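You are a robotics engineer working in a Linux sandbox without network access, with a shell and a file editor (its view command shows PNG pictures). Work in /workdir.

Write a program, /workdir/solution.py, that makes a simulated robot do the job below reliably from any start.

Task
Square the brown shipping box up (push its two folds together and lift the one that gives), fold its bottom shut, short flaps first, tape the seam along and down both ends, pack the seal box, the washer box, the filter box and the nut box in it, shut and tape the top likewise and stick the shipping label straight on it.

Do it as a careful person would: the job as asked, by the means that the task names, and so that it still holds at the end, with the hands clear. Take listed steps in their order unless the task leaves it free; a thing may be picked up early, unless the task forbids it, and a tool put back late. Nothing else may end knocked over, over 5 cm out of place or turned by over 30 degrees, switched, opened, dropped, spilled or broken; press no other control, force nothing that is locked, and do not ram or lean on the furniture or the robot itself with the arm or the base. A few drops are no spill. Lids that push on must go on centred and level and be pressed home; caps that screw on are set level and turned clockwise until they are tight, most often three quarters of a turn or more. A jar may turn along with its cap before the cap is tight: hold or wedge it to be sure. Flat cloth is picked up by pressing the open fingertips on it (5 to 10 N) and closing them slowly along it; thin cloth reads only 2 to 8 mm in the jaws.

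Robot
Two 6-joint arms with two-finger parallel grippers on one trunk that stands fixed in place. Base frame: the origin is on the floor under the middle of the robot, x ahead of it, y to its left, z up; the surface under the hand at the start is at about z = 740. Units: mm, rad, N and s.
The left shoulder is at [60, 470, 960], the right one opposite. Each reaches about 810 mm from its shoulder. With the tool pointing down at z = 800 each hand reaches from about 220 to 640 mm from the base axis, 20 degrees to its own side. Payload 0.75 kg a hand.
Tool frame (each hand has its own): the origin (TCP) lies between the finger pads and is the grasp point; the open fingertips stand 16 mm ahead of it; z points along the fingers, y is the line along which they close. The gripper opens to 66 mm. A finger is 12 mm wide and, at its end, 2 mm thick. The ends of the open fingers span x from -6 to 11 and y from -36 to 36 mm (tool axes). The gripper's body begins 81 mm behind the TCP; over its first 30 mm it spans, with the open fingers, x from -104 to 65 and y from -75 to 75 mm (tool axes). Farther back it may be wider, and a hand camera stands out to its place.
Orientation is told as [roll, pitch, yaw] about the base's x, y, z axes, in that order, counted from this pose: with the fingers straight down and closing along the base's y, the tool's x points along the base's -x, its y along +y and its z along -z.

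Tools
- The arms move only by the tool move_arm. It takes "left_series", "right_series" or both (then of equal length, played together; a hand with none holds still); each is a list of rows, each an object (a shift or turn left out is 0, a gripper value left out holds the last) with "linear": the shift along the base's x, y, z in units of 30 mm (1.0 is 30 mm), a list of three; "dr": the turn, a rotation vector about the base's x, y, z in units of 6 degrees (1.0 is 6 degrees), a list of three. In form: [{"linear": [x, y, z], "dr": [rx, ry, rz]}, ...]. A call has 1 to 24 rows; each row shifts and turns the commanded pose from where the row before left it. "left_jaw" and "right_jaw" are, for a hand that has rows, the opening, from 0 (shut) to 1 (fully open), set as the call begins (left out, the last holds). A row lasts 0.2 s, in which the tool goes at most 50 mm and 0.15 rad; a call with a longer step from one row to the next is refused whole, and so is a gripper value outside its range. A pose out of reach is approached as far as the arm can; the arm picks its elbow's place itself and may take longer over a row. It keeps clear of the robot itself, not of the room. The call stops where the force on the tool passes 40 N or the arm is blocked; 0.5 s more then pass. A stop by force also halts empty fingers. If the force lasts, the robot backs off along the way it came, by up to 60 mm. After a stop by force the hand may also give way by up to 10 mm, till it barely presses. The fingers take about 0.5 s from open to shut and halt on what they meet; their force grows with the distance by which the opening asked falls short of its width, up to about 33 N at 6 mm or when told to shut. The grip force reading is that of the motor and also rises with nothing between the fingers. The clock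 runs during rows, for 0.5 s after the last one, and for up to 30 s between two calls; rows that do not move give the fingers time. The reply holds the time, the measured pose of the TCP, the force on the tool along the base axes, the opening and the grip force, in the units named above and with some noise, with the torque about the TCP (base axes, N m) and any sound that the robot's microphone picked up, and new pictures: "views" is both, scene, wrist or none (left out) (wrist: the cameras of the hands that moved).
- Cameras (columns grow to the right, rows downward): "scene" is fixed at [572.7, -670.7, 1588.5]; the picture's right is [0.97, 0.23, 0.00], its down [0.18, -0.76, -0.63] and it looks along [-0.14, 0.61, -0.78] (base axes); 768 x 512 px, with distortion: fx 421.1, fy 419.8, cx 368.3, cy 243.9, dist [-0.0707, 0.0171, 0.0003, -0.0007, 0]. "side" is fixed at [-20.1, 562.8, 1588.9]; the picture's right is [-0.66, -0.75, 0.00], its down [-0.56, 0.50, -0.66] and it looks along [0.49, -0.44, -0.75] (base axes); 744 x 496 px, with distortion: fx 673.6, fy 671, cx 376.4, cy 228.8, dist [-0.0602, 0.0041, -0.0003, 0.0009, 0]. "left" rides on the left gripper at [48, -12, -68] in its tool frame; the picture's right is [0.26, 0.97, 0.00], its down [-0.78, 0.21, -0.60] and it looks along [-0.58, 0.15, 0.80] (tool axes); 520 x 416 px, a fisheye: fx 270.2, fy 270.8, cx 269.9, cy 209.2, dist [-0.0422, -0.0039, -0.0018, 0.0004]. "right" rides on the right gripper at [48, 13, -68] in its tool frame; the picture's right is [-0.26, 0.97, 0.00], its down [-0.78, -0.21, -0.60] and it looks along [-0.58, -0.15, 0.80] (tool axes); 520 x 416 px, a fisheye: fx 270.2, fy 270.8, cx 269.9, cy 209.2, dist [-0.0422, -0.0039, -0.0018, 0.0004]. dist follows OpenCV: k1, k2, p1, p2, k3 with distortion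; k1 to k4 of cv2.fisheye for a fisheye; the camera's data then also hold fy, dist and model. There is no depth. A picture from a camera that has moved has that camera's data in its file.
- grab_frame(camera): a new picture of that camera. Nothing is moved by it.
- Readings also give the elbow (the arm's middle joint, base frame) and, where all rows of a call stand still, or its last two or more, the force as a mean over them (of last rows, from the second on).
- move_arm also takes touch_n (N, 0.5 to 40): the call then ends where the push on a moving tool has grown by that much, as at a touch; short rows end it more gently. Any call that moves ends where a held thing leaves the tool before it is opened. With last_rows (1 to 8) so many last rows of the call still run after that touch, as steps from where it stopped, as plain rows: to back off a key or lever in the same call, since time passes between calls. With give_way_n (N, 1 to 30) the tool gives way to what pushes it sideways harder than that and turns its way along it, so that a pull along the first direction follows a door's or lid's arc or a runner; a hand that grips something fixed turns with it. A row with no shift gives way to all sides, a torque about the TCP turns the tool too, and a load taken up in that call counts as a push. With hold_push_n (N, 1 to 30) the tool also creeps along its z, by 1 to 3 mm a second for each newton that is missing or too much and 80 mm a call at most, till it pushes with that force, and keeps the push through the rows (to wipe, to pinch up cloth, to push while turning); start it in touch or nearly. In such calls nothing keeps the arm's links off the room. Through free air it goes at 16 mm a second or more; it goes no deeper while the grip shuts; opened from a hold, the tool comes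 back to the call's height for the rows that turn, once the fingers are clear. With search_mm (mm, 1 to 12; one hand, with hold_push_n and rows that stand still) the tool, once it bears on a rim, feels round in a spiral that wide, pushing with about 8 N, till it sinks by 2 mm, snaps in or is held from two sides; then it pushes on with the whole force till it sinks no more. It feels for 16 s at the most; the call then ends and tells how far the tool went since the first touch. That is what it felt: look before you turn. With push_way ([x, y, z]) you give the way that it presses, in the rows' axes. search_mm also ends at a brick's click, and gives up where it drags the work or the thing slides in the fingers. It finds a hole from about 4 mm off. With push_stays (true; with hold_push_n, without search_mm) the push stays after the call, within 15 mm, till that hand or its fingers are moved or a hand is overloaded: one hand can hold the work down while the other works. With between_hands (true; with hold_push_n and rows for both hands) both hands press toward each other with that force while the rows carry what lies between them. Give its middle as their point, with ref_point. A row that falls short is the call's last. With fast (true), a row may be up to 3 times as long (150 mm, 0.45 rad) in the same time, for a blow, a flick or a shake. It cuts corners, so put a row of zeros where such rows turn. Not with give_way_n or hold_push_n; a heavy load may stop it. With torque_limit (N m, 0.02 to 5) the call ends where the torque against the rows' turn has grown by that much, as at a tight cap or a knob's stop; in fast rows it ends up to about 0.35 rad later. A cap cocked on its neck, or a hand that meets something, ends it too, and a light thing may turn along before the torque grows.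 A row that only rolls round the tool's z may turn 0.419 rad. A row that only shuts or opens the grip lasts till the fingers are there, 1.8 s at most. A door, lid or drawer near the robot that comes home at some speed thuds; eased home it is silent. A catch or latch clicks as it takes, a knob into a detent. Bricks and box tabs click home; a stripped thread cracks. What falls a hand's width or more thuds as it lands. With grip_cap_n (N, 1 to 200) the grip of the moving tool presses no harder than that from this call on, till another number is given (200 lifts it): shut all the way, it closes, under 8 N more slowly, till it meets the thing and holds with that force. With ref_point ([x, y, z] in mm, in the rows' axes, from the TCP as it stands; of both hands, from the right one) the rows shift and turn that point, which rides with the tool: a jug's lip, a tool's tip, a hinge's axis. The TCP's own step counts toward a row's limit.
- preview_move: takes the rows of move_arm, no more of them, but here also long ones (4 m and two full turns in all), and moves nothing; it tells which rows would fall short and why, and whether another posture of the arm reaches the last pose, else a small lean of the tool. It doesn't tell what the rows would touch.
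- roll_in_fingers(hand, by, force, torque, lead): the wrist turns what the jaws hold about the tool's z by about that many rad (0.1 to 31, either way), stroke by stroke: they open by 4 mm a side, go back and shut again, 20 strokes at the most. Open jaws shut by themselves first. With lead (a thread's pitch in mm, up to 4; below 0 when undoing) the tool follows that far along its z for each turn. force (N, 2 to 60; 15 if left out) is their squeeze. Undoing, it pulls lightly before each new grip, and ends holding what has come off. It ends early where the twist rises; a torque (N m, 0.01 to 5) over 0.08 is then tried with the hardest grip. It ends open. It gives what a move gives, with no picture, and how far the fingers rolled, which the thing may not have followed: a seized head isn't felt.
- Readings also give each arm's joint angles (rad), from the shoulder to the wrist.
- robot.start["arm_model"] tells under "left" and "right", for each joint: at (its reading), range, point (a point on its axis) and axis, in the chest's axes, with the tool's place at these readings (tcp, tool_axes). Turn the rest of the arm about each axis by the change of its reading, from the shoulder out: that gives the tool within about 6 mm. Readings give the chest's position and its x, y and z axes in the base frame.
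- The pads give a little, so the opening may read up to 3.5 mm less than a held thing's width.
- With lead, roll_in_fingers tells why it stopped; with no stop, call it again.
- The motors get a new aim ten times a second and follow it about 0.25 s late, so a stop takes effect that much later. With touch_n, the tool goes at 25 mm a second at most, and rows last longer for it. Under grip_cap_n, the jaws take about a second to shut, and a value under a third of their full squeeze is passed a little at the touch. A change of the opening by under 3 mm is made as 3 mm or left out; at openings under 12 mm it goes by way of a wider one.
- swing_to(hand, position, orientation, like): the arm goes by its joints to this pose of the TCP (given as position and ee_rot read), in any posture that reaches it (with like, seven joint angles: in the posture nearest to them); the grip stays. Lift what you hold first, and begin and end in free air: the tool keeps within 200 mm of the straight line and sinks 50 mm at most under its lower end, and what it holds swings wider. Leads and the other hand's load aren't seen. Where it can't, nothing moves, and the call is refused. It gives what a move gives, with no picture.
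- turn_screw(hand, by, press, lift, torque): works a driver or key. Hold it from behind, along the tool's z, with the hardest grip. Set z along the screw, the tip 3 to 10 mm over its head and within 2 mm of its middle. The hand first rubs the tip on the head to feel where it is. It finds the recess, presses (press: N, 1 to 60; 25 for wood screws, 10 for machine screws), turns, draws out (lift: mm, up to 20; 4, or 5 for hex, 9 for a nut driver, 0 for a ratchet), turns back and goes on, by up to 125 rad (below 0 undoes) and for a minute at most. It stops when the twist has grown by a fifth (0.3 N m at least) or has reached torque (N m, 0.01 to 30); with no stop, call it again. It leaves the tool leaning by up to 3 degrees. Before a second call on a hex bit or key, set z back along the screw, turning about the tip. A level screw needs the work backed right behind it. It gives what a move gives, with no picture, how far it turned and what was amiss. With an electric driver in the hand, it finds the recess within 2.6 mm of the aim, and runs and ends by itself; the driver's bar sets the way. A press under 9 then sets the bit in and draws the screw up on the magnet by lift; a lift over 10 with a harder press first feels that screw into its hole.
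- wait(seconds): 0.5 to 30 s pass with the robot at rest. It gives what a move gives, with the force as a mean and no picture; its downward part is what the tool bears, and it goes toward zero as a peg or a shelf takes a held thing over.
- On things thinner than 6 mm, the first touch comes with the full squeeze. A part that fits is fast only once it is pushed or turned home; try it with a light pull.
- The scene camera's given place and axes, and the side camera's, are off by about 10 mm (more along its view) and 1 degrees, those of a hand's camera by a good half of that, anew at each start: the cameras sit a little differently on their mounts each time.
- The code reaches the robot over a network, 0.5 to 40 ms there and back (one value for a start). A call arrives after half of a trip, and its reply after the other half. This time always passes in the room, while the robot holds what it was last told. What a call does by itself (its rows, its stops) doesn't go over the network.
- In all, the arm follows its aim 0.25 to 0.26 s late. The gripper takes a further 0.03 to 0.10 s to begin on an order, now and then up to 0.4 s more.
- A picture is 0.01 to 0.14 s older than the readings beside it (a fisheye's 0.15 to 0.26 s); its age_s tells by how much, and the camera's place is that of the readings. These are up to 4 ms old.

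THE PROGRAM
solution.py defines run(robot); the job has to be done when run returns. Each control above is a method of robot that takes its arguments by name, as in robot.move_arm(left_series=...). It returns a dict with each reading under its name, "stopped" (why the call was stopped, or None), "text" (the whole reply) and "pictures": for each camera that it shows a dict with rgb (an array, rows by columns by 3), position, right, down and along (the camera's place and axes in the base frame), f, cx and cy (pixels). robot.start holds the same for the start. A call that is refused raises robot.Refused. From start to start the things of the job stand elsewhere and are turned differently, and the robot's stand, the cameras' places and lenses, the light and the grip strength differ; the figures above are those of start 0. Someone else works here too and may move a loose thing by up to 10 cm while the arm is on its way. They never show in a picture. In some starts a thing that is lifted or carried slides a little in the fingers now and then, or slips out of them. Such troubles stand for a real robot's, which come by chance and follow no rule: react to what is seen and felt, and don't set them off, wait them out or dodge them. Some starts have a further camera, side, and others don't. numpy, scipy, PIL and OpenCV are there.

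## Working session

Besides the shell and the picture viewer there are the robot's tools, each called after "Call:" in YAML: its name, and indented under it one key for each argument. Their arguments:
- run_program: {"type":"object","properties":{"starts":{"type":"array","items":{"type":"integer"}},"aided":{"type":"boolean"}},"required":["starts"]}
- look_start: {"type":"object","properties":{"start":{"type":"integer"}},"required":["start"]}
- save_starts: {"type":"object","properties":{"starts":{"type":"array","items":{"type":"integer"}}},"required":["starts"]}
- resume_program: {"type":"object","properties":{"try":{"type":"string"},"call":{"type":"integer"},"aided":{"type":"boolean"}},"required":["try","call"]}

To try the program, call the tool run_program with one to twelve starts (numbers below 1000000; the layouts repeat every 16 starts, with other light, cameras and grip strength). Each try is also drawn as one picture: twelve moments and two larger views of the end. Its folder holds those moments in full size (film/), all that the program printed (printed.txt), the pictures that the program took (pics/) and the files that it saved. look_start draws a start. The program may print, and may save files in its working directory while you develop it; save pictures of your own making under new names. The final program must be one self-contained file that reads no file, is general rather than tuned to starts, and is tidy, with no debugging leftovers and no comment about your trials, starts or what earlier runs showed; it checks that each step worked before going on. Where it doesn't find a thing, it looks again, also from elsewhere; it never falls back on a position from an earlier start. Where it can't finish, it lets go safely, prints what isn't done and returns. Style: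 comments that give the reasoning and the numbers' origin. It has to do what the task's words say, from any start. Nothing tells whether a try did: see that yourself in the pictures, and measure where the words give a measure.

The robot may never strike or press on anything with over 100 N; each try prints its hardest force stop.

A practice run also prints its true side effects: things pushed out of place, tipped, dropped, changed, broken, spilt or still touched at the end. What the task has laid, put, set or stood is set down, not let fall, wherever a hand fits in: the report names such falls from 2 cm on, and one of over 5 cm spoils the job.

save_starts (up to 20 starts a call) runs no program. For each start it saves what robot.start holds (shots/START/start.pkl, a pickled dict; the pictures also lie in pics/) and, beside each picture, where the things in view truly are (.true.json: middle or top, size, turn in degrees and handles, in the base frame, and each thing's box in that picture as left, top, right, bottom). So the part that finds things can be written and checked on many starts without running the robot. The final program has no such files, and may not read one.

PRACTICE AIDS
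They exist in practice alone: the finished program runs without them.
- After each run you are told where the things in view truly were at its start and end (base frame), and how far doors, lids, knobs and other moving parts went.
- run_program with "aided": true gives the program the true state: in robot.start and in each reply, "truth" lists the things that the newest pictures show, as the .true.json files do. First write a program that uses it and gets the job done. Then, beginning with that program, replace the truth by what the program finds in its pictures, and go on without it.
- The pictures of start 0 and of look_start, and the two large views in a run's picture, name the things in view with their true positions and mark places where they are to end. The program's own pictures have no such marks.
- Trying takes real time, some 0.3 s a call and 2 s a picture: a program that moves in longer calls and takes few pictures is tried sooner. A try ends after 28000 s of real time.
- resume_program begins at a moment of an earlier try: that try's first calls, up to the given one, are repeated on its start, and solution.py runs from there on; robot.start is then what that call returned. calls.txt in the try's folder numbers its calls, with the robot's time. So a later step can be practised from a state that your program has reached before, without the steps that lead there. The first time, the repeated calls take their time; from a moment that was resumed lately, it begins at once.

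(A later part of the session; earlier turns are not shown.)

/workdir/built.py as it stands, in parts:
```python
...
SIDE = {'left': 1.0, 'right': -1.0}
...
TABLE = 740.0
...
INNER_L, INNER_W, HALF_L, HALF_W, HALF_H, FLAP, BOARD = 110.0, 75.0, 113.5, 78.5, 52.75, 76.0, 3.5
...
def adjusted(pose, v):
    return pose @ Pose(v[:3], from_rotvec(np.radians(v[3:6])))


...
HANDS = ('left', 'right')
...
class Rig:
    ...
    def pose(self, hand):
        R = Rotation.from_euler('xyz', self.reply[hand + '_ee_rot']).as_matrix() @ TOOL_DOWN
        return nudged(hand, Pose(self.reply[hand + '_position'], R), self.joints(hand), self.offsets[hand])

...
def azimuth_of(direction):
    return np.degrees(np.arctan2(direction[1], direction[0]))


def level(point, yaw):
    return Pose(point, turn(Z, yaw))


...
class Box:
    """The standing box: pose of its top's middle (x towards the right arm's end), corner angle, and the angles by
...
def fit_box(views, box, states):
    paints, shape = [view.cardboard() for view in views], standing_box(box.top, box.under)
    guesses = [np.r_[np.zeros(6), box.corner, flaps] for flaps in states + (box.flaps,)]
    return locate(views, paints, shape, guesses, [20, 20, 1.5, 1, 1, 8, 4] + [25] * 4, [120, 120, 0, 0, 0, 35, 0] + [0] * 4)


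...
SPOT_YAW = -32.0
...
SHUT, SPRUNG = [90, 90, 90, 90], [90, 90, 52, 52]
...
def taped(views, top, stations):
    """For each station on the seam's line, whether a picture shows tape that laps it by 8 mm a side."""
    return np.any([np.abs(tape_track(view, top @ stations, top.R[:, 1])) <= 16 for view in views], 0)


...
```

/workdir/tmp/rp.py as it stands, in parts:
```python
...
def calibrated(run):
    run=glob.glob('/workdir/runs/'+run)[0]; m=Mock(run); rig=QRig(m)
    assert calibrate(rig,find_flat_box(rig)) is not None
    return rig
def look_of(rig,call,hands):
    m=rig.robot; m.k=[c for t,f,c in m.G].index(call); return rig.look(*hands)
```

```bash
cd /workdir && cat > tmp/dtape2.py <<'EOF'
import sys; sys.path.insert(0,"/workdir/tmp")
from rp import *
from multiprocessing import Pool
def one(run):
    rig=calibrated(run); out=[]
    G=rig.robot.G
    pairs=[c for (t,f,c),(t2,f2,c2) in zip(G,G[1:]) if c2==c+1 and 'left' in os.path.basename(f)]
    for c in [c for c in pairs if c>200 and c+4 in pairs]:
        v2=look_of(rig,c+4,HANDS)
        if v2[1].pose.p[0]<470: continue
        z,under=(TABLE+127+HALF_H,0) if v2[1].pose.p[2]>1005 else (TABLE+2*HALF_H,90)
        views=look_of(rig,c,HANDS)
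        box=Box(level([400,-35,z],SPOT_YAW),90,SHUT,under); fit=fit_box(views,box,(SHUT,))
        top=adjusted(box.top,fit.x); top=level(top.p,azimuth_of(top.R[:,0]))
        s=lambda f:''.join('#' if v else '-' for v in f)
        tr=[s(taped(views+v2,top,np.array([-112,-110,-108,-106,-104,-100,100,104,106,108,110,112.])[:,None]*X))]
        for hand,view in zip(HANDS,v2): tr.append(s(taped([view],top,-SIDE[hand]*HALF_L*X-np.array([3,5,7,9,11,14,28,35,38,42,46,50,54.])[:,None]*Z)))
        out.append('%s %d %s seam %s L %s R %s'%(run,c,'b' if under==0 else 't',*tr))
    return out
if __name__=='__main__':
    import warnings; warnings.simplefilter('ignore')
    runs=sorted(os.path.basename(r) for a in sys.argv[1:] for r in glob.glob('/workdir/runs/%s_start*'%a))
    with Pool(2) as p:
        for o in p.map(one,runs): print('\n'.join(o))
EOF
./py tmp/dtape2.py 107 108 109 | sed 's/_start/:/'
```

```text
107:304 276 b seam ############ L ############# R -############
107:304 652 t seam ############ L ############# R #############
107:305 352 b seam ############ L ############# R -############
107:305 731 t seam ############ L ############# R #############
107:306 272 b seam ############ L ############# R -############
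107:306 645 t seam ############ L ############# R -############
107:307 287 b seam ############ L ############# R --###########
107:307 660 t seam ############ L ############# R -############
107:309 313 b seam ############ L ############# R -############
107:309 673 t seam ###--------# L ----------### R #############
107:309 761 t seam ############ L ############# R #############
107:309 847 t seam ############ L ############# R -############
107:310 292 b seam ############ L ############# R --###########
107:310 704 t seam ############ L ############# R -############
107:311 283 b seam ############ L ############# R -############
107:311 668 t seam ############ L ############# R --###########
107:313 274 b seam ############ L ############# R #############
107:313 677 t seam ############ L ############# R #############
107:316 279 b seam ############ L ############# R -############
107:316 657 t seam ############ L ############# R #############
107:317 276 b seam ############ L ############# R ---##########
107:317 668 t seam ############ L ############# R -############
107:318 262 b seam ############ L ############# R -############
107:318 633 t seam ############ L ############# R #############
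107:319 387 b seam -----------# L ------------- R -------------
107:319 471 b seam ############ L ############# R #############
107:319 857 t seam ############ L ############# R #############
108:309 332 b seam ############ L ############# R -############
108:309 714 t seam ############ L ############# R #############
108:319 305 b seam ############ L ############# R -############
108:319 695 t seam ############ L ############# R -############
108:400 274 b seam ############ L ############# R #############
108:400 640 t seam ############ L ############# R #############
108:402 269 b seam ############ L ############# R --###########
108:402 671 t seam ############ L ############# R -############
108:404 281 b seam ############ L ############# R --###########
108:404 656 t seam ############ L ############# R #############
108:405 275 b seam ############ L ############# R #############
108:405 662 t seam ############ L ############# R #############
108:408 285 b seam ############ L ############# R -------------
108:408 368 b seam ############ L ############# R #####--------
108:408 455 b seam ############ L ############# R -------------
108:408 548 b seam ############ L ############# R -------------
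108:410 278 b seam ############ L ############# R -############
108:410 665 t seam ############ L ############# R #############
108:411 288 b seam ############ L ############# R -############
108:411 716 t seam ############ L ############# R #############
108:412 269 b seam ############ L ############# R -############
108:412 653 t seam ############ L ############# R -############
108:414 270 b seam ############ L ############# R #############
108:414 647 t seam ############ L ############# R -############
108:415 269 b seam ############ L ############# R -############
108:415 649 t seam ############ L ############# R #############
109:402 269 b seam ############ L ############# R --###########
109:402 658 t seam ##----###### L ############# R #############
109:402 747 t seam ############ L ############# R #############
109:408 271 b seam ############ L ############# R -#########---
109:408 363 b seam ############ L ############# R -############
109:408 733 t seam ############ L ############# R #############
109:513 294 b seam ############ L ############# R -############
109:513 679 t seam ############ L ############# R #############
109:514 261 b seam ############ L ############# R -############
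109:514 648 t seam ############ L ############# R #############
109:515 293 b seam ############ L ############# R --###########
109:515 672 t seam ######------ L ############# R ------#######
109:515 760 t seam ############ L ############# R #############
109:517 276 b seam ############ L ############# R -############
109:517 684 t seam ############ L ############# R #############
109:518 276 b seam ############ L ############# R --###########
109:518 672 t seam ############ L ############# R #############
109:519 281 b seam ############ L ############# R ---##########
109:519 705 t seam ############ L ############# R --###########
109:520 264 b seam ############ L ############# R -############
109:520 663 t seam ############ L ############# R #############
109:521 269 b seam ############ L ############# R #############
109:521 648 t seam ############ L ############# R #############
109:525 276 b seam ############ L ############# R --###########
109:526 260 b seam ############ L ############# R #############
109:526 642 t seam ############ L ############# R #############
```

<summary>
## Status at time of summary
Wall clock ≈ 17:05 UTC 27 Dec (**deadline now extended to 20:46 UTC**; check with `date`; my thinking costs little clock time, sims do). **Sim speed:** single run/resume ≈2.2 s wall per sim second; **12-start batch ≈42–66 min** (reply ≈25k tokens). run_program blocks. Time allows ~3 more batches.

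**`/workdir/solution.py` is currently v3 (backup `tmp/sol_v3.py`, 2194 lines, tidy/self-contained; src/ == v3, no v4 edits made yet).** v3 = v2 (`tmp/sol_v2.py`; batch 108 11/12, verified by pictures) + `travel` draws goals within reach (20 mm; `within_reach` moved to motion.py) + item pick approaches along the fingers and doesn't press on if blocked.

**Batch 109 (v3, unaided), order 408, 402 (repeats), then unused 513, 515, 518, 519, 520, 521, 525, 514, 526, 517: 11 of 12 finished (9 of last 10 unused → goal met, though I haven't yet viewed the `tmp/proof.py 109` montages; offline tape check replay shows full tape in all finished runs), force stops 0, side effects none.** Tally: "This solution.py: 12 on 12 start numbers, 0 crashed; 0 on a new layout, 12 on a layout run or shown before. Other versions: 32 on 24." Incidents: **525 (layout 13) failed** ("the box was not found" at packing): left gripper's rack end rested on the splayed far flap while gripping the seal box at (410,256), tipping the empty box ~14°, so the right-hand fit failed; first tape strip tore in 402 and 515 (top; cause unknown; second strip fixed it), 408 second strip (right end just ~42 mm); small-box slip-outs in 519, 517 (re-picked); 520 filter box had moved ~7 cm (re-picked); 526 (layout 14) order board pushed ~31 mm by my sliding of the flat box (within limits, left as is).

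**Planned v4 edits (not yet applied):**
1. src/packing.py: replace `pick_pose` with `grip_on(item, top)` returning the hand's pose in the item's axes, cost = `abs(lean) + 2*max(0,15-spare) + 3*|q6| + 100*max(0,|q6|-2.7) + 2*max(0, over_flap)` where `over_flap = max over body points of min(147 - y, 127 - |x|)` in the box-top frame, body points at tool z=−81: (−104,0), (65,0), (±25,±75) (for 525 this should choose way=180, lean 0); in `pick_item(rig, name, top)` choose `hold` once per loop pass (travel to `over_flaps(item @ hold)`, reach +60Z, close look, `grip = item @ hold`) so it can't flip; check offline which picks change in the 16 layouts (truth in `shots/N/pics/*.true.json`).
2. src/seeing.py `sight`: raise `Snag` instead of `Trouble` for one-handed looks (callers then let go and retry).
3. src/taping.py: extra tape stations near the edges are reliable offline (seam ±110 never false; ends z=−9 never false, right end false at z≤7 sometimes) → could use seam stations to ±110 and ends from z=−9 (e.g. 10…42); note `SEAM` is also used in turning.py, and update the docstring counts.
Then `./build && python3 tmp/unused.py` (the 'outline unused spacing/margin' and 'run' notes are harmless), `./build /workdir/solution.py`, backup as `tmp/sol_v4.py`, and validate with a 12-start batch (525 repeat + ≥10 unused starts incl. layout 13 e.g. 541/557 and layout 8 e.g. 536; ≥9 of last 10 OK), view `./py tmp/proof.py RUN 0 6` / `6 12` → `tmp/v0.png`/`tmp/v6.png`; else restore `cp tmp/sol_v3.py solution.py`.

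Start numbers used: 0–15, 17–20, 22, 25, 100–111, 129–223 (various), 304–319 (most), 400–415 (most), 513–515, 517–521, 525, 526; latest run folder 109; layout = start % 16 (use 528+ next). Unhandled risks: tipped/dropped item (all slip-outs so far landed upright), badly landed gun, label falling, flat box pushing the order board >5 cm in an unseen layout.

```bash
cd /workdir && ls && cmp solution.py tmp/sol_v3.py && echo same && cat src/packing.py
```

```text
__pycache__
brief
build
built.py
camtools.py
ck
dev.py
dev2.py
exp1.py
exp2.py
exp3.py
exp4.py
exp5.py
last
old
pics
py
runs
shots
show.py
show4.py
solution.py
src
stack.py
start0
states
tmp
tools.py
same
from goods import *

# The box's floor under its top: the height over the flaps, less two layers of board.
FLOOR = 2 * BOARD - 2 * HALF_H
# Places in the box: x, y, height of the underside over the floor, azimuth and lean. They leave the ends free, where
# the short flaps have to dip in, and 16 mm for a finger between the seal and filter boxes, across which the nut box lies.
SLOTS = {'seal': (26, -32, 0, -90, -6), 'washer': (0, 41, 0, 0, 15), 'filter': (-41, -32, 2, -90, 6), 'nut': (3, -28, 36, -90, 0)}
# The hand in the axes of an item, whose origin is the middle of its top.
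ITEM_GRIP = tip_pose(vec(0, 0, -13), hand_axes(0, 76), TIP)


def slot_pose(name):
    x, y, lift, azimuth, lean = SLOTS[name]
    _, width, height = ITEMS[name]
    flat = level([x, y, FLOOR + lift + height + 2], azimuth)
    lean *= np.sign(flat.R[:, 0] @ (X + Y))
    return flat @ Pose().turned(turn(X, lean), vec(0, -np.sign(lean) * width / 2, -height))


def pick_pose(item):
    """Of the two ways round and a few leans, the grip that is most upright and well within reach."""
    def cost(pose, lean):
        q, spare = joints_for('left', pose.shifted(60 * Z))
        return abs(lean) + 2 * max(0, 15 - spare) + 3 * abs(q[5])

    options = [(item @ Pose(R=turn(Z, way) @ turn(X, lean)) @ ITEM_GRIP, lean)
               for way in (0, 180) for lean in (0, 5, -5, 10, -10, 15, -15)]
    return min(options, key=lambda option: cost(*option))[0]


def over_flaps(pose):
    """So high that an item in the fingers passes 3 cm over the upright flaps, and drawn in from where the arm would
    have to stretch for that."""
    for _ in range(3):
        pose = within_reach('left', Pose([*pose.p[:2], TABLE + 245], pose.R), 35)
    return pose


def find_item(rig, name):
    """Looks over the order board from several places. What may be the item, but is half hidden by a finger or shows
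    poorly, gets a closer look."""
    middle = vec(490, 380, ORDER_BOARD + ITEMS[name][2])
    for x, y, distance, swing in ((0, 0, 380, 18), (-110, 0, 380, -8), (0, -110, 420, 30), (0, 110, 420, 5), (0, 0, 520, 0)):
        target = middle + vec(x, y, 0)
        for far in (distance, 300):
            seen = fit_item(look_at(rig, ['left'], target, far, 86, swing)[0], name, middle, 300, ITEMS[name])
            rig.seen('the %s box' % name, None, seen)
            if seen.quality > 0.7:
                return seen.pose
            target = middle + np.clip(seen.pose.p - middle, [-190, -200, 0], [90, 200, 0])
    raise Trouble('the %s box was not found' % name)


def holds_item(rig, name):
    return abs(rig.width('left') - ITEMS[name][1]) < 7 and rig.reply['left_grip_force'] > 5


def pick_item(rig, name):
    """Returns the hand's pose at the grip."""
    item = find_item(rig, name)
    rig.travel(left=over_flaps(pick_pose(item)))
    for _ in range(3):
        rig.reach(left=pick_pose(item).shifted(60 * Z))
        seen = fit_item(rig.look('left')[0], name, item.p, 110, ITEMS[name])
        rig.seen('the %s box' % name, None, seen)
        if seen.quality < 0.7:
            break
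        moved, item = np.linalg.norm(seen.pose.p - item.p), seen.pose
        if moved < 15:
            grip = pick_pose(item)
            # Coming in along the fingers keeps the lower fingertip of a leaning hand off the item's edge.
            rig.reach(left=grip @ Pose(-25 * Z), within=1.5)
            rig.move(left=grip, step=8)
            # The tips go 13 mm under the item's top, so a hand that stays 10 mm higher rests on it.
            if rig.pose('left').p[2] > grip.p[2] + 10:
                break
            rig.reach(left=grip)
            rig.move(jaws={'left': 0}, rest=4, grip_cap_n=14)
            rig.note('holds', rig.width('left'), rig.reply['left_grip_force'])
            if holds_item(rig, name):
                return grip
            break
    raise Snag('the %s box is not in the fingers' % name)


def leave_item(rig, grip):
    rig.move(jaws={'left': rig.width('left') + 8}, rest=3)
    rig.move(left=[grip @ Pose(-25 * Z), over_flaps(grip @ Pose(-25 * Z))], step=25, grip_cap_n=200)


def set_down(rig, grip):
    rig.move(left=within_reach('left', rig.aim['left'].shifted(50 * Z), 10), step=15)
    rig.reach(left=over_flaps(rig.aim['left']), within=8)
    rig.travel(left=over_flaps(grip))
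    rig.reach(left=grip.shifted(55 * Z), step=20)
    rig.reach(left=grip.shifted(10 * Z), step=8, within=2)
    # The last centimetre is not made good from the readings, which would only press the item on the floor.
    rig.move(left=grip, step=5)
    rig.note('in')
    leave_item(rig, grip)


def move_item(job, name):
    """An item that cannot be got into its place goes back to where it was, so that it is never let fall."""
    rig, top = job.rig, job.box.top
    grip = pick_item(rig, name)
    # The box may have been moved meanwhile. Within 6 mm, the earlier measure by two cameras is the better one.
    box = see_box(job, hands=['right'])
    if off_spot(box, PACKING_SPOT, 40, 10):
        return leave_item(rig, grip)
    try:
        set_down(rig, (box.top if apart(box.top, top)[0] > 6 else top) @ slot_pose(name) @ ITEM_GRIP)
    except Snag:
        if not holds_item(rig, name):
            raise
        set_down(rig, grip)


def in_box(views, top, name):
    """The area (mm2) of the item's colour that shows through the box's opening, at the height of the item's top."""
    x, y = np.meshgrid(np.arange(-105, 106, 2.0), np.arange(-70, 71, 2.0))
    points = np.stack([x, y, np.full_like(x, slot_pose(name).p[2])], -1)
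    # Lit by the light from its own walls, the box's inside comes up to 0.6 of the seal box's orange.
    least, areas = 0.62 if name == 'seal' else 0.4, []
    for view in views:
        eye = top.inv() @ view.pose.p
        rim = points + (eye - points) * points[..., 2:] / (points[..., 2:] - eye[2])
        through = inside(rim[..., 0] / INNER_L, rim[..., 1] / INNER_W)
        areas.append(4 * (sample(view.coloured(HUES[name], least), view.project(top @ points)) * through).sum())
    return max(areas)


def pack_item(job, name):
    rig = job.rig
    for _ in range(4):
        open_wide(job)
        try:
            move_item(job, name)
        except Snag:
            withdraw(rig, TABLE + 245)
        top = see_box(job).top
        rig.travel(left=vantage('left', top @ slot_pose(name).p, 300, -40, 92))
        area = in_box(rig.look(*HANDS), top, name)
        rig.note('area', area)
        rig.packed(top)
        # The coloured half of an item's top has 1600 mm2 or more, of which the walls may hide most.
        if area > 200:
            return
    raise Trouble('the %s box could not be packed' % name)


def pack(job):
    for name in ITEMS:
        pack_item(job, name)
```

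```bash
cd /workdir && cat src/seeing.py && cat src/main.py
```

```text
from scipy.optimize import least_squares
from boxwork import *


# ---- Finding the things ----

def vantage(hand, target, distance, azimuth, dip, roll=0.0):
    """The hand placed so that its camera has the target in the upper half of the picture, clear of the fingers."""
    R = hand_axes(azimuth, dip, roll)
    ray = R @ MOUNT[hand].R @ unit([0, -0.22, 1])
    return Pose(np.asarray(target, float) - distance * ray - R @ MOUNT[hand].p, R)


OPEN = {'left': 66, 'right': 66}
# Azimuth, dip and roll of the looks at the flat box that tell most about the joints' zero points.
CALIBRATION_LOOKS = {'left': ((-60, 55, -90), (-80, 55, 0), (-100, 65, 0), (-20, 55, 90)),
                     'right': ((20, 55, -90), (100, 65, 0), (80, 55, 45), (80, 55, 135))}
# The corner angle of the box as it lies flat.
FLAT = 2.0
# Logarithms of red and of blue over green of brown board; what a camera shows beyond that is its colour cast.
CARDBOARD = vec(0.2, -0.36)


def lying_frame(values):
    return Pose(values[:3], turn(Z, values[3]))


def flat_middle(values):
    return lying_frame(values) @ vec(0, -INNER_W, 8)


def look_at(rig, hands, target, distance, dip, swing):
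    with suppress(Snag):
        rig.travel(**{h: vantage(h, target, distance, azimuth_of(target - SHOULDER[h]) - SIDE[h] * swing, min(dip, 88))
                      for h in hands}, jaws={h: 66 for h in hands})
    return rig.look(*hands)


def sight(rig, hands, target, examine, what, distance=370, dip=72):
    """Looks at the target from up to four places, until `examine` finds the thing in the pictures."""
    for swing, farther, steeper in ((18, 0, 0), (-8, 70, 8), (30, -20, -8), (5, 140, 14)):
        views = look_at(rig, hands, target, distance + farther, dip + steeper, swing)
        fit = examine(views)
        rig.seen(what, views, fit)
        if fit.quality > 0.7:
            return fit
    raise Trouble(what + ' was not found')


def find_flat_box(rig):
    """Searches all of the table between the two arms."""
    def examine(views):
        paints = [view.cardboard() for view in views]
        start = likeliest(views, paints, lying_box, vec(450, 75, TABLE, 0, FLAT), vec(180, 260, 0, 45, 0))
        return Fit(views, paints, lying_box, start, [50, 50, 0, 20, 0], reaches=(30, 20, 12, 6, 4, 3))

    return sight(rig, HANDS, vec(440, 0, TABLE), examine, 'the flat box', 420).x


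def fit_lying_box(views, guess):
    guesses = [np.r_[guess[:4], corner] for corner in (guess[4], 88, 48, FLAT, 68, 25, 130, 110)]
    paints = [view.cardboard() for view in views]
    return locate(views, paints, lying_box, guesses, [30, 30, 0, 10, 15], [130, 130, 0, 35, 0])


def see_lying_box(rig, guess, hands=HANDS):
    return sight(rig, hands, flat_middle(guess), lambda views: fit_lying_box(views, guess), 'the lying box', 400).x


def find_table_edge(rig):
    """The x at which the table's green begins in front of the robot, with the hands over the table."""
    x, y = np.meshgrid(np.arange(120, 420, 3.0), np.arange(-220, 220, 10.0))
    points = np.stack([x, y, np.full_like(x, TABLE)], -1)
    green = np.max([sample(view.table(), view.project(points)) for view in rig.look(*HANDS)], 0)
    begins = cv2.blur(green, (5, 1)) > 0.6
    if begins.any(1).sum() < 8:
        raise Trouble('the table was not found')
    return np.percentile(x[0, begins.argmax(1)][begins.any(1)], 30)


GUN_MIDDLE = vec(-140, 50, 0)


def fit_gun(views, guess):
    """The gun lying on its mat: the fit, and the pose of its roller."""
    for view in views:
        # The mat is as dark as the fingers, but here they hide little.
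        view.known = np.ones_like(view.known)
    middle, parts = guess @ Pose(GUN_MIDDLE), [(p - GUN_MIDDLE, yaw, half) for p, yaw, half in GUN]
    fit = locate(views, [view.warm() for view in views], rigid(parts, middle), [np.zeros(6)], [30, 30, 1, 0, 0, 10],
                 [170, 200, 0, 0, 0, 50], enough=0.75)
    return fit, adjusted(middle, fit.x) @ Pose(-GUN_MIDDLE)


def see_gun(rig, guess, distance):
    fit = sight(rig, ['right'], guess @ GUN_MIDDLE, lambda views: fit_gun(views, guess)[0], 'the tape gun', distance, 78)
    return adjusted(guess @ Pose(GUN_MIDDLE), fit.x) @ Pose(-GUN_MIDDLE)


def calibrate(rig, flat):
    """The joints' zero points are off by a degree or two and the cameras by millimetres. The fingertips show how each
    camera sits, and the flat box, seen from eight sides, shows the joints' errors. Returns the box, or None if the
    looks disagree because it was moved meanwhile."""
    looks, pictures, tints = [], {h: [] for h in HANDS}, {h: [] for h in HANDS}
    for k in range(4):
        rig.travel(**{h: vantage(h, flat_middle(flat), 330, *CALIBRATION_LOOKS[h][k]) for h in HANDS}, jaws=OPEN)
        for hand, view in zip(HANDS, rig.look(*HANDS)):
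            view.slack *= 3
            fit = Fit([view], [view.cardboard()], lying_box, flat, np.zeros(5), reaches=(30, 20, 12, 6, 4, 3))
            pictures[hand].append(view)
            if fit.quality > 0.7:
                looks.append((hand, rig.pose(hand), rig.joints(hand), fit.poses[0], np.linalg.cholesky(fit.information).T))
                uv = view.project(flat_middle(flat) + 60 * CORNERS[None] * [1, 2, 0], fit.poses[0])
                tints[hand].append([np.median(sample(tint, uv)) for tint in (view.red, view.blue)])
    if min(sum(look[0] == h for look in looks) for h in HANDS) < 3:
        return None
    mounts = {}
    for hand, views in pictures.items():
        # In the mean of the pictures the fingers stay dark and everything behind them is grey.
        view = views[0].showing(np.mean([v.rgb for v in views], 0), (6.0, 0.6))
        view.pose = MOUNT[hand]
        fit = Fit([view], [ramp(view.light, 85, 55)], finger_edges(66), [0], [0], reaches=(30, 20, 12, 6, 3))
        mounts[hand] = fit.poses[0], np.linalg.cholesky(fit.information).T
    # The likely size of each unknown: per arm six zero points and the camera's shift and turn, then the box's place.
    size = np.r_[np.tile(np.r_[np.radians([0.6, 0.4, 0.5, 1.5, 1.5, 2.5]), 5, 5, 5, np.radians([0.6] * 3)], 2), 30, 30, 5]

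    def unpack(u):
        p = u * size
        return {'left': p[:12], 'right': p[12:24]}, flat + [p[24], p[25], 0, p[26], 0]

    def misfit(u):
        arms, box = unpack(u)
        back, rows = lying_frame(flat) @ lying_frame(box).inv(), []
        for hand, pose, q, seen, weight in looks:
            eye = back @ nudged(hand, pose, q, arms[hand][:6]) @ corrected(mounts[hand][0], arms[hand][6:])
            rows.append(weight @ np.r_[eye.p - seen.p, rotvec(eye.R @ seen.R.T)])
        return np.concatenate(rows + [mounts[h][1] @ arms[h][6:] for h in HANDS] + [u])

    result = least_squares(misfit, np.zeros(27), loss='soft_l1', f_scale=2)
    arms, box = unpack(result.x)
    rig.note('calibration n %d chi %.2f' % (len(looks), np.sqrt(np.mean(result.fun ** 2))), *[np.degrees(arms[h][:6]) for h in HANDS])
    if np.sqrt(np.mean(result.fun ** 2)) > 2:
        return None
    for hand in HANDS:
        rig.offsets[hand] = rig.offsets[hand] + arms[hand][:6]
        rig.mount[hand] = corrected(mounts[hand][0], arms[hand][6:])
        rig.cast[hand] = np.median(tints[hand], 0) - CARDBOARD
    rig.slack = (1.5, 0.3)
    rig.anchor(*HANDS)
    return box


class Box:
    """The standing box: pose of its top's middle (x towards the right arm's end), corner angle, and the angles by
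    which the flaps above (left, right, near, far) and below are folded inward."""

    def __init__(self, top, corner, flaps, under):
        self.top, self.corner, self.flaps, self.under = top, corner, np.array(flaps, float), under
        self.left, self.right, self.near, self.far = self.flaps


def fit_box(views, box, states):
    paints, shape = [view.cardboard() for view in views], standing_box(box.top, box.under)
    guesses = [np.r_[np.zeros(6), box.corner, flaps] for flaps in states + (box.flaps,)]
    return locate(views, paints, shape, guesses, [20, 20, 1.5, 1, 1, 8, 4] + [25] * 4, [120, 120, 0, 0, 0, 35, 0] + [0] * 4)


def see_box(job, *states, hands=HANDS):
    """Measures the standing box. Its flaps stand as they did before, or about as in one of the states."""
    rig, box = job.rig, job.box
    rig.rise(box.top.p[2] + 115, *hands)
    x = sight(rig, hands, box.top.p, lambda views: fit_box(views, box, states), 'the box').x
    top = adjusted(box.top, x)
    job.box = Box(level(top.p, azimuth_of(top.R[:, 0])), x[6], x[7:], box.under)
    rig.note('   top', job.box.top.p, azimuth_of(top.R[:, 0]))
    return job.box
from labelling import *


# ---- The job ----

class Job:
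    """What is known of the things on the table."""

    def __init__(self, rig):
        self.rig = rig
        self.lying = self.box = self.spot = None
        # Where the gun was seen last, where it belongs, and where it was left (None while it is in use).
        self.gun = self.home = self.idle = None


STEPS = (('find the box and the tape gun', survey), ('square the box up', square_box), ('stand it bottom up', stand_up),
         ('fold the bottom shut', fold_flaps), ('tape the bottom', tape_seam), ('turn the box over', turn_over),
         ('pack the four small boxes', pack), ('fold the top shut', fold_flaps), ('tape the top', tape_seam),
         ('stick the label on', stick_label))


def clear_hands(job):
    with suppress(Snag, Trouble, job.rig.robot.Refused):
        if job.home and not job.idle:
            stow_gun(job)
    with suppress(Snag, job.rig.robot.Refused):
        withdraw(job.rig, TABLE + 300)
        park(job.rig, *HANDS)


def run(robot):
    job = Job(Rig(robot))
    for k, (name, step) in enumerate(STEPS):
        try:
            step(job)
            print('Done after %.0f s: %s.' % (job.rig.reply['t'], name))
        except (Snag, Trouble, robot.Refused) as why:
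            print('Stopped: %s. Not done: %s.' % (why, '; '.join(words for words, _ in STEPS[k:])))
            break
    clear_hands(job)
```

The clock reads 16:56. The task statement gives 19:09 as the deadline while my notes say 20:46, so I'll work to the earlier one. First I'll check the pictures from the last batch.

```bash
cd /workdir && cat tmp/proof.py && ./py tmp/proof.py 109 0 6 && ./py tmp/proof.py 109 6 12 && ls -la tmp/v0.png tmp/v6.png
```

```text
import sys,glob,re,os,json
sys.path.insert(0,'/workdir')
from dev2 import *
from tools import *
def grabs(run):
    G=[]
    for f in sorted(glob.glob(run+'/pics/*.png'),key=lambda f:int(os.path.basename(f).split('_')[0])): G.append((int(os.path.basename(f).split('_')[0]),f))
    T={int(l.split()[0]):float(l.split()[1]) for l in open(run+'/calls.txt') if l[0].isdigit()}
    G=[g for g in G if g[0]>0]; calls=[int(l.split()[0]) for l in open(run+'/calls.txt') if 'grab_frame' in l]
    assert len(calls)==len(G),(len(calls),len(G))
    return [(T[c],f,c) for c,(_,f) in zip(calls,G)]
def done(run): return {m.group(2):float(m.group(1)) for m in re.finditer(r'Done after (\d+) s: (.*)\.',open(run+'/printed.txt').read())}
if __name__=='__main__':
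    runs=sorted(glob.glob('/workdir/runs/%s_*'%sys.argv[1]))[int(sys.argv[2]):int(sys.argv[3])]; ims=[]
    for run in runs:
        G,D=grabs(run),done(run); sel=[]
        for k,n in (('tape the bottom',2),('pack the four small boxes',2),('tape the top',2),('stick the label on',1)):
            g=[f for t,f,c in G if t<=D.get(k,1e9)+0.6][-n:]; sel+=g[:1] if k[0]=='p' else g
        for f in sel: ims.append(label(cv2.resize(gamma(cv2.imread(f)[...,::-1],0.75)[0:320,70:450],None,fx=0.72,fy=0.72,interpolation=cv2.INTER_AREA),run[-3:]))
    save('/workdir/tmp/v%s.png'%sys.argv[2],montage(ims,6))
-rw-r--r-- 1 agent agent 3369281 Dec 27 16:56 tmp/v0.png
-rw-r--r-- 1 agent agent 3480736 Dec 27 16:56 tmp/v6.png
```

```bash
cd /workdir && cat src/taping.py && grep -n "SEAM" src/*.py && cat src/goods.py | head -80
```

```text
from closing import *

# ---- Taping ----

# The hand on the front of the handle, in the gun's axes; farther back the gun's weight would twist it more.
GUN_GRIP = Pose([-190, 33.5, -3], tool_axes(heading(0, 52), -Y))
# The flaps' angles when they are held shut, and when the long ones have sprung back.
SHUT, SPRUNG = [90, 90, 90, 90], [90, 90, 52, 52]


def gun_at(x, z, tilt, y=0.0):
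    """The gun in the top's axes with its roller across the seam; at tilt 0 the handle stands straight up."""
    ahead = heading(0, 90 - tilt)
    return Pose([x, y, z], np.column_stack([ahead, np.cross(-Y, ahead), -Y]))


def hover(top, x, y=0.0):
    """The gun upright and so high that its roller clears the label feeder as it swings to or from its mat."""
    return top @ gun_at(x, TABLE + 235 - top.p[2], 0, y)


def straddle(z, x=-82.0):
    """Open fingertips on both long flaps, astride the seam at the left end."""
    return tip_pose(vec(x, 0, z + 2.7), hand_axes(0, 63), TIP)


def side_hold(z):
    """Shut fingertips on the far flap, clear of the tape's track."""
    return tip_pose(vec(-75, 60, z), hand_axes(-60, 48, -90), TIP)


def press_flaps(job):
    """Presses both long flaps shut and measures the box again. Returns the left hand's aim."""
    rig, top = job.rig, job.box.top
    rig.travel(left=top @ straddle(95), jaws={'left': 66})
    rig.reach(left=top @ straddle(58))
    for z, force in ((25, 6), (0, 12)):
        rig.move(left=rig.loaded('left', top @ straddle(z), (-force * Z, TIP)), step=6)
    rig.note('held')
    hold = rig.aim['left']
    # The fingers lap the half open flaps by 12 mm, so in a box that is farther off than that one of them is in the gap.
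    if np.any(np.greater(apart(see_box(job, SHUT, hands=['right']).top, top), (12, 4))):
        raise Snag('the box has moved under the fingers')
    return hold


def hold_flaps(job):
    for _ in range(4):
        with suppress(Snag):
            return press_flaps(job)
        see_box(job, SPRUNG)
        fold_flaps(job)
    raise Trouble('the long flaps could not be held shut')


def gun_way(gun, grip):
    """From high up to just above the grip. Straight ahead of the shoulder the wrist would pass through its
    stretched posture on the way down, so for a gun that lies there the way begins farther left."""
    aside = max(0, -375 - gun.p[1]) * Y
    return [(gun @ grip).shifted(shift) for shift in (aside + 150 * Z, aside + 55 * Z, 55 * Z)]


def holds_gun(rig):
    """The handle is 21 mm thick, and reads more where it has twisted between the pads."""
    return 15 < rig.width('right') < 40 and rig.reply['right_grip_force'] > 15


def grasp_gun(job):
    rig, way = job.rig, gun_way(job.gun, GUN_GRIP)
    rig.travel(right=way[0])
    rig.reach(right=way[1:], step=20)
    fit, gun = fit_gun(rig.look('right'), job.gun)
    rig.seen('the tape gun', None, fit)
    if fit.quality < 0.45 or apart(gun, job.gun)[0] > 15:
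        raise Snag('the tape gun is not where it was')
    job.gun, grip = gun, gun @ GUN_GRIP
    rig.reach(right=grip.shifted(35 * Z), jaws={'right': 55})
    rig.reach(right=grip, step=10)
    rig.move(jaws={'right': 0}, rest=4, grip_cap_n=200)
    if job.idle and (job.home is None or apart(gun, job.idle)[0] > 25):
        # Where someone else has put the gun is where it belongs from then on.
        job.home = gun
    job.idle = None
    rig.move(right=way[-1], step=12)
    if not holds_gun(rig):
        raise Snag('the tape gun is not between the fingers')
    rig.move(right=way[1::-1], step=20)


def leave_gun(job):
    rig = job.rig
    rig.anchor('right')
    rig.move(jaws={'right': 50}, rest=3)
    rig.move(right=gun_way(job.gun, GUN_GRIP)[::-1], step=20)


def take_gun(job):
    for _ in range(5):
        job.gun = see_gun(job.rig, job.gun, 300)
        try:
            return grasp_gun(job)
        except Snag:
            if holds_gun(job.rig):
                return
            leave_gun(job)
    raise Trouble('the tape gun could not be taken')


def see_grip(rig, grip, hands):
    """The hand's pose in the axes of the gun that it holds, or None if the gun's outline is not found. Its weight turns
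    the gun between the pads by up to 15 degrees, and by more if it also slides out towards the fingertips."""
    views = rig.look(*hands)
    handle = rig.pose('right') @ grip.inv() @ Pose(GUN_GRIP.p)
    shape = rigid([(p - GUN_GRIP.p, yaw, half) for p, yaw, half in GUN + [TAPE_RUN]], handle)
    sags = ((0, 0), (0, -7), (0, 7), (0, 14), (8, 10), (8, 19), (15, 15), (15, 24), (22, 20), (22, 28))
    paints = [view.warm() for view in views]
    fit = best_of(Fit(views, paints, shape, [0, 0, -slide, 0, droop, 0], [5, 1, 5, 2, 8, 1.5]) for slide, droop in sags)
    rig.seen('the grip', views, fit)
    return Pose(GUN_GRIP.p) @ adjusted(handle, fit.x).inv() @ rig.pose('right') if fit.found >= 5 + 10 * len(views) else None


class Stroke:
    """Leads the gun's roller over the box while the left hand is sent to `hold`. The soft arm trails by up to two
    centimetres under the tape's pull, so the readings are used to keep the roller on the seam."""

    def __init__(self, job, grip, hold):
        self.rig, self.top, self.grip, self.hold, self.aside = job.rig, job.box.top, grip, hold, 0.0

    def roller(self):
        return self.top.inv() @ (self.rig.pose('right') @ self.grip.inv()).p

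    def hand_at(self, x, z, tilt):
        """Where the arm is too short, the handle is slewed about the roller, which gains 6 mm a degree."""
        gun = gun_at(x, z, tilt, self.aside)
        return first_in_reach('right', [self.top @ gun.turned(turn(Z, slew) @ turn(X, slew / 2), gun.p) @ self.grip
                                        for slew in np.arange(0, 7, 0.5)])

    def roll(self, *points, step=6):
        """Through points of x, z and tilt in the top's axes; they lie inside the box by as much as the arm gives."""
        for point in points:
            # With the tape stuck on, a stop by force must not end the stroke.
            with suppress(Snag):
                if apart(self.rig.aim['left'], self.hold)[0] > 3:
                    self.rig.move(left=self.hold, step=6)
                self.rig.move(right=self.hand_at(*point), step=step)
            self.rig.gunlog(self.top, self.grip)
            if not holds_gun(self.rig):
                raise Snag('the tape gun has left the fingers')
            self.aside = np.clip(self.aside + 0.4 * (2 - self.roller()[1]), -15, 15)


def up_right_end(stroke):
    """The roller starts 57 mm down the wall. The tape takes under 2 to 3 N, and the arm gives 8 mm a newton this way,
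    so the roller is sent deep into the box. It catches on the edge unless it is led well over it."""
    stroke.rig.reach(right=stroke.hand_at(148, -57, 0))
    stroke.roll((110, -57, 0), (78, -57, 0), (76, -35, 0), (78, -10, 0), (100, 12, 0))
    for more in range(5):
        stroke.roll((92 - 4 * more, 18 + 3 * more, 5))
        if stroke.roller()[0] < 100:
            return
    raise Snag('the roller does not get over the edge')


def along_seam(stroke):
    """Halfway along, the tape holds the flaps, and the left hand gets out of its track."""
    rig, top = stroke.rig, stroke.top
    stroke.roll((80, -3, 10))
    stroke.aside -= 3
    stroke.roll((40, -6, 15), (-10, -6, 20))
    rig.move(left=top @ straddle(25, -95), step=8)
    rig.anchor('left')
    rig.move(left=top @ side_hold(30), jaws={'left': 0})
    rig.reach(left=top @ side_hold(15))
    stroke.hold = rig.loaded('left', top @ side_hold(0), (-9 * Z, TIP))
    # The more the gun leans, the more the tape's drag lifts the roller.
    stroke.roll((-50, -11, 25), (-95, -16, 32), (-125, -15, 42))


def down_left_end(stroke):
    """Past the edge the roller hangs free, and is brought to the very top of the wall before it presses on it. The gun
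    leans far enough to keep its blade off the wall, and cuts the tape as it is drawn off and stood up again."""
    stroke.aside = 2.0
    stroke.roll((-143, 2, 59))
    stroke.aside = 2.0
    with suppress(Snag):
        stroke.rig.reach(right=stroke.hand_at(-143, -3, 59), step=6)
    stroke.roll((-115, -3, 59))
    # Pressing this way twists the handle in the fingers, so it is no harder than it takes to hear the tape come off.
    for x in (-95, -87, -79, -71):
        stroke.roll((x, 1, 59))
        if stroke.roller()[2] > 9:
            raise Snag('the roller is not on the end wall')
        stroke.roll((x + 2, -22, 59))
        if stroke.rig.heard('rip'):
            break
    stroke.roll((x + 5, -48, 59))
    stroke.roll((-150, -50, 45))
    stroke.roll((-155, -20, 35), (-150, 30, 30), (-140, 75, 20), step=15)


def lay_tape(job, grip, hold):
    rig, top, stroke = job.rig, job.box.top, Stroke(job, grip, hold)
    try:
        up_right_end(stroke)
        along_seam(stroke)
        down_left_end(stroke)
        rig.move(right=top @ gun_at(-60, 75, 10, -60) @ grip, left=top @ side_hold(80).shifted(vec(-20, 40, 0)), step=20)
    except Snag:
        rig.rise(rig.aim['right'].p[2] + 75 - stroke.roller()[2], 'right')
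        rig.rise(top.p[2] + 100, 'left')


def landing_way(gun, grip):
    """At a dip under 35 degrees the gripper would touch the table; a gun that hangs lower turns back as it lands."""
    grip = grip.turned(turn(Y, max(0, 35 + np.degrees(np.arcsin(grip.R[2, 2])))), grip @ TIP)
    return gun_way(gun, grip) + [(gun @ grip).shifted(2 * Z)]


def return_gun(job, grip):
    """From anywhere at the height of `hover` back to where the gun was first taken. The arm cannot fold much closer
    than to a gun whose roller lies at x = 550."""
    rig, job.gun = job.rig, job.home.shifted(np.clip(555 - job.home.p[0], 0, 15) * X)
    rig.travel(right=landing_way(job.gun, grip)[0])
    way = landing_way(job.gun, see_grip(rig, grip, ['right']) or grip)
    rig.reach(right=way[1:3], step=20)
    rig.reach(right=way[3], step=8)
    leave_gun(job)


def stow_gun(job):
    """Sees to it that the gun lies in its place, whatever has become of it."""
    rig = job.rig
    for _ in range(4):
        try:
            if holds_gun(rig):
                rig.rise(TABLE + 235, 'right')
                return_gun(job, GUN_GRIP)
            job.gun = see_gun(rig, job.gun, 300)
            distance, angle = apart(job.gun, job.home or job.gun)
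            if job.idle or distance < 32 and angle < 12:
                job.idle = job.idle or job.gun
                return
            take_gun(job)
        except Snag:
            rig.anchor('right')
    raise Trouble('the tape gun could not be put back')


def tape_track(view, stations, across):
    """For each station, how far beside it the tape's middle runs; nan where there is no tape. The tape is 48 mm wide
    and more orange than the board on both sides of it."""
    offsets = np.arange(-66, 67, 2.0)
    tint = sample(view.red - view.blue, view.project(stations[:, None] + offsets[:, None] * across))
    middles = np.arange(-30, 31, 2.0)
    away = offsets[:, None] - middles
    band, left, right = (part / part.sum(0) for part in (np.abs(away) < 23, np.abs(away + 31) < 6, np.abs(away - 31) < 6))
    contrast = tint @ band - np.maximum(tint @ left, tint @ right)
    return np.where(contrast.max(1) > 0.1, middles[contrast.argmax(1)], np.nan)


def taped(views, top, stations):
    """For each station on the seam's line, whether a picture shows tape that laps it by 8 mm a side."""
    return np.any([np.abs(tape_track(view, top @ stations, top.R[:, 1])) <= 16 for view in views], 0)


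SEAM = np.arange(-100, 101, 20.0)[:, None] * X


def tape_missing(job):
    """The number of places without tape, of eleven on the seam and five on the upper 42 mm of each end."""
    rig, top = job.rig, see_box(job, SHUT, SPRUNG).top
    views = rig.views
    rig.travel(left=vantage('left', top @ vec(-HALF_L, 0, -30), 240, -32, 64),
               right=top @ Pose([185, -30, 90], hand_axes(120, 64)))
    found = [taped(views + rig.look(*HANDS), top, SEAM)]
    for hand, view in zip(HANDS, rig.views):
        found.append(taped([view], top, -SIDE[hand] * HALF_L * X - np.arange(14, 43, 7.0)[:, None] * Z))
    rig.note('tape', *[''.join('#' if v else '-' for v in f) for f in found])
    return int(np.sum(~np.concatenate(found)))


def bring_gun(job):
    """To the box's right end; returns the grip. A gun that has slid until the pads hold less than half of its 33 mm
    high handle would not stand the stroke, and is put down and taken afresh."""
    rig, top = job.rig, job.box.top
    for _ in range(3):
        take_gun(job)
        rig.travel(right=[hover(top, 160) @ GUN_GRIP, top @ gun_at(160, -20, 0) @ GUN_GRIP])
        grip = see_grip(rig, GUN_GRIP, HANDS)
        if grip and grip.p[2] < 11:
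            rig.anchor('right')
            return grip
        rig.travel(right=hover(top, 160) @ GUN_GRIP)
        if holds_gun(rig):
            return_gun(job, grip or GUN_GRIP)
    raise Snag('the tape gun does not stay in the fingers')


def run_tape(job):
    hold = hold_flaps(job)
    grip = bring_gun(job)
    job.rig.griplog(grip)
    lay_tape(job, grip, hold)
    if holds_gun(job.rig):
        job.rig.travel(right=hover(job.box.top, 140, -100) @ grip)
        return_gun(job, grip)


def tape_seam(job):
    """A strip that has run off the seam or broken off is gone over with another."""
    for allowed in (0, 0, 2, 2):
        with suppress(Snag):
            run_tape(job)
        stow_gun(job)
        if tape_missing(job) <= allowed:
            return
    raise Trouble('the tape does not cover the seam and its ends')
src/taping.py:266:SEAM = np.arange(-100, 101, 20.0)[:, None] * X
src/taping.py:275:    found = [taped(views + rig.look(*HANDS), top, SEAM)]
src/turning.py:80:        state[3] = 0 if taped(rig.views, level([*state[:2], TABLE + 127 + HALF_H], state[2]), SEAM).mean() > 0.5 else 2
from turning import *

# ---- Packing ----

# Length, width and height of the small boxes, and the hue of the coloured half of their faces.
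ITEMS = {'seal': (75, 56, 36), 'washer': (80, 50, 40), 'filter': (70, 45, 34), 'nut': (80, 52, 38)}
HUES = {'seal': vec(0.75, -0.9), 'washer': vec(-0.8, 0.7), 'filter': vec(-0.75, -0.45), 'nut': vec(1.2, -0.15)}
# Logarithms of red, green and blue of the top's coloured half, white letters included, over those of its white half.
TINTS = {'seal': vec(0, -0.37, -0.77), 'washer': vec(-0.51, -0.33, -0.09), 'filter': vec(-0.62, -0.26, -0.48),
         'nut': vec(-0.15, -0.77, -0.8)}
# The top of the board that the small boxes stand on; the label's half sizes, and its height on the feeder.
ORDER_BOARD = TABLE + 6
LABEL_HALF, FEEDER = vec(57, 38, 0.2), TABLE + 81


class Sighting:
    """A thing with a level, oblong top, as one picture shows it: the middle of the top, with x along it."""

    def __init__(self, view, paint, half, score, pose, rise):
        body = rigid([((0, 0, -half[2]), 0, half)], pose)
        fit = Fit([view], [paint], body, np.zeros(6), [8, 8, rise, 0, 0, 8], reaches=(10, 6, 4, 3), spacing=4)
        self.pose = adjusted(pose, fit.x)
        self.found, self.x = fit.found, np.r_[self.pose.p, azimuth_of(self.pose.R[:, 0])]  # dev
        # Print, blur and shaded sides leave about two thirds of the match and of the outline.
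        self.quality = min(score / 0.6, fit.quality / 0.7, 1)


def fit_item(view, name, centre, reach, size):
    """The item's top is half white and half coloured. Whatever the light, the two halves keep their ratio."""
    def rate(coloured, plain, around):
        ratio = np.log((coloured[..., :3] + 6) / (plain[..., :3] + 6))
        # Blur and glare make the colour paler, by up to a third.
        error = ratio - np.clip(ratio @ tint / (tint @ tint), 0.65, 1.1)[..., None] * tint
        alike = np.exp(-error.var(-1) / 0.1 ** 2 - error.mean(-1) ** 2 / 0.35 ** 2)
        return alike * ramp(coloured[..., 4], 0, 0.1) * plain[..., 3] * (1 - around[..., 3])

    own, white, tint, half = view.coloured(HUES[name]), view.white(), TINTS[name], vec(*size) / 2
    parts = lambda u, v: inside(u, v) & (v > 0), lambda u, v: inside(u, v) & (v < 0), lambda u, v: border(u, v) & (v < 0)
    layers = np.dstack([view.image, white, own])
    score, pose = best_match(view, centre, reach, half[:2], layers, parts, rate, range(0, 360, 10))
    return Sighting(view, np.maximum(own, white), half, score, pose, 3)


def fit_label(view, centre, reach, yaws):
    white = view.white()
    score, pose = best_match(view, centre, reach, LABEL_HALF[:2], white, (inside, border), lambda on, off: on * (1 - off), yaws)
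    return Sighting(view, white, LABEL_HALF, score, pose, 1)
```

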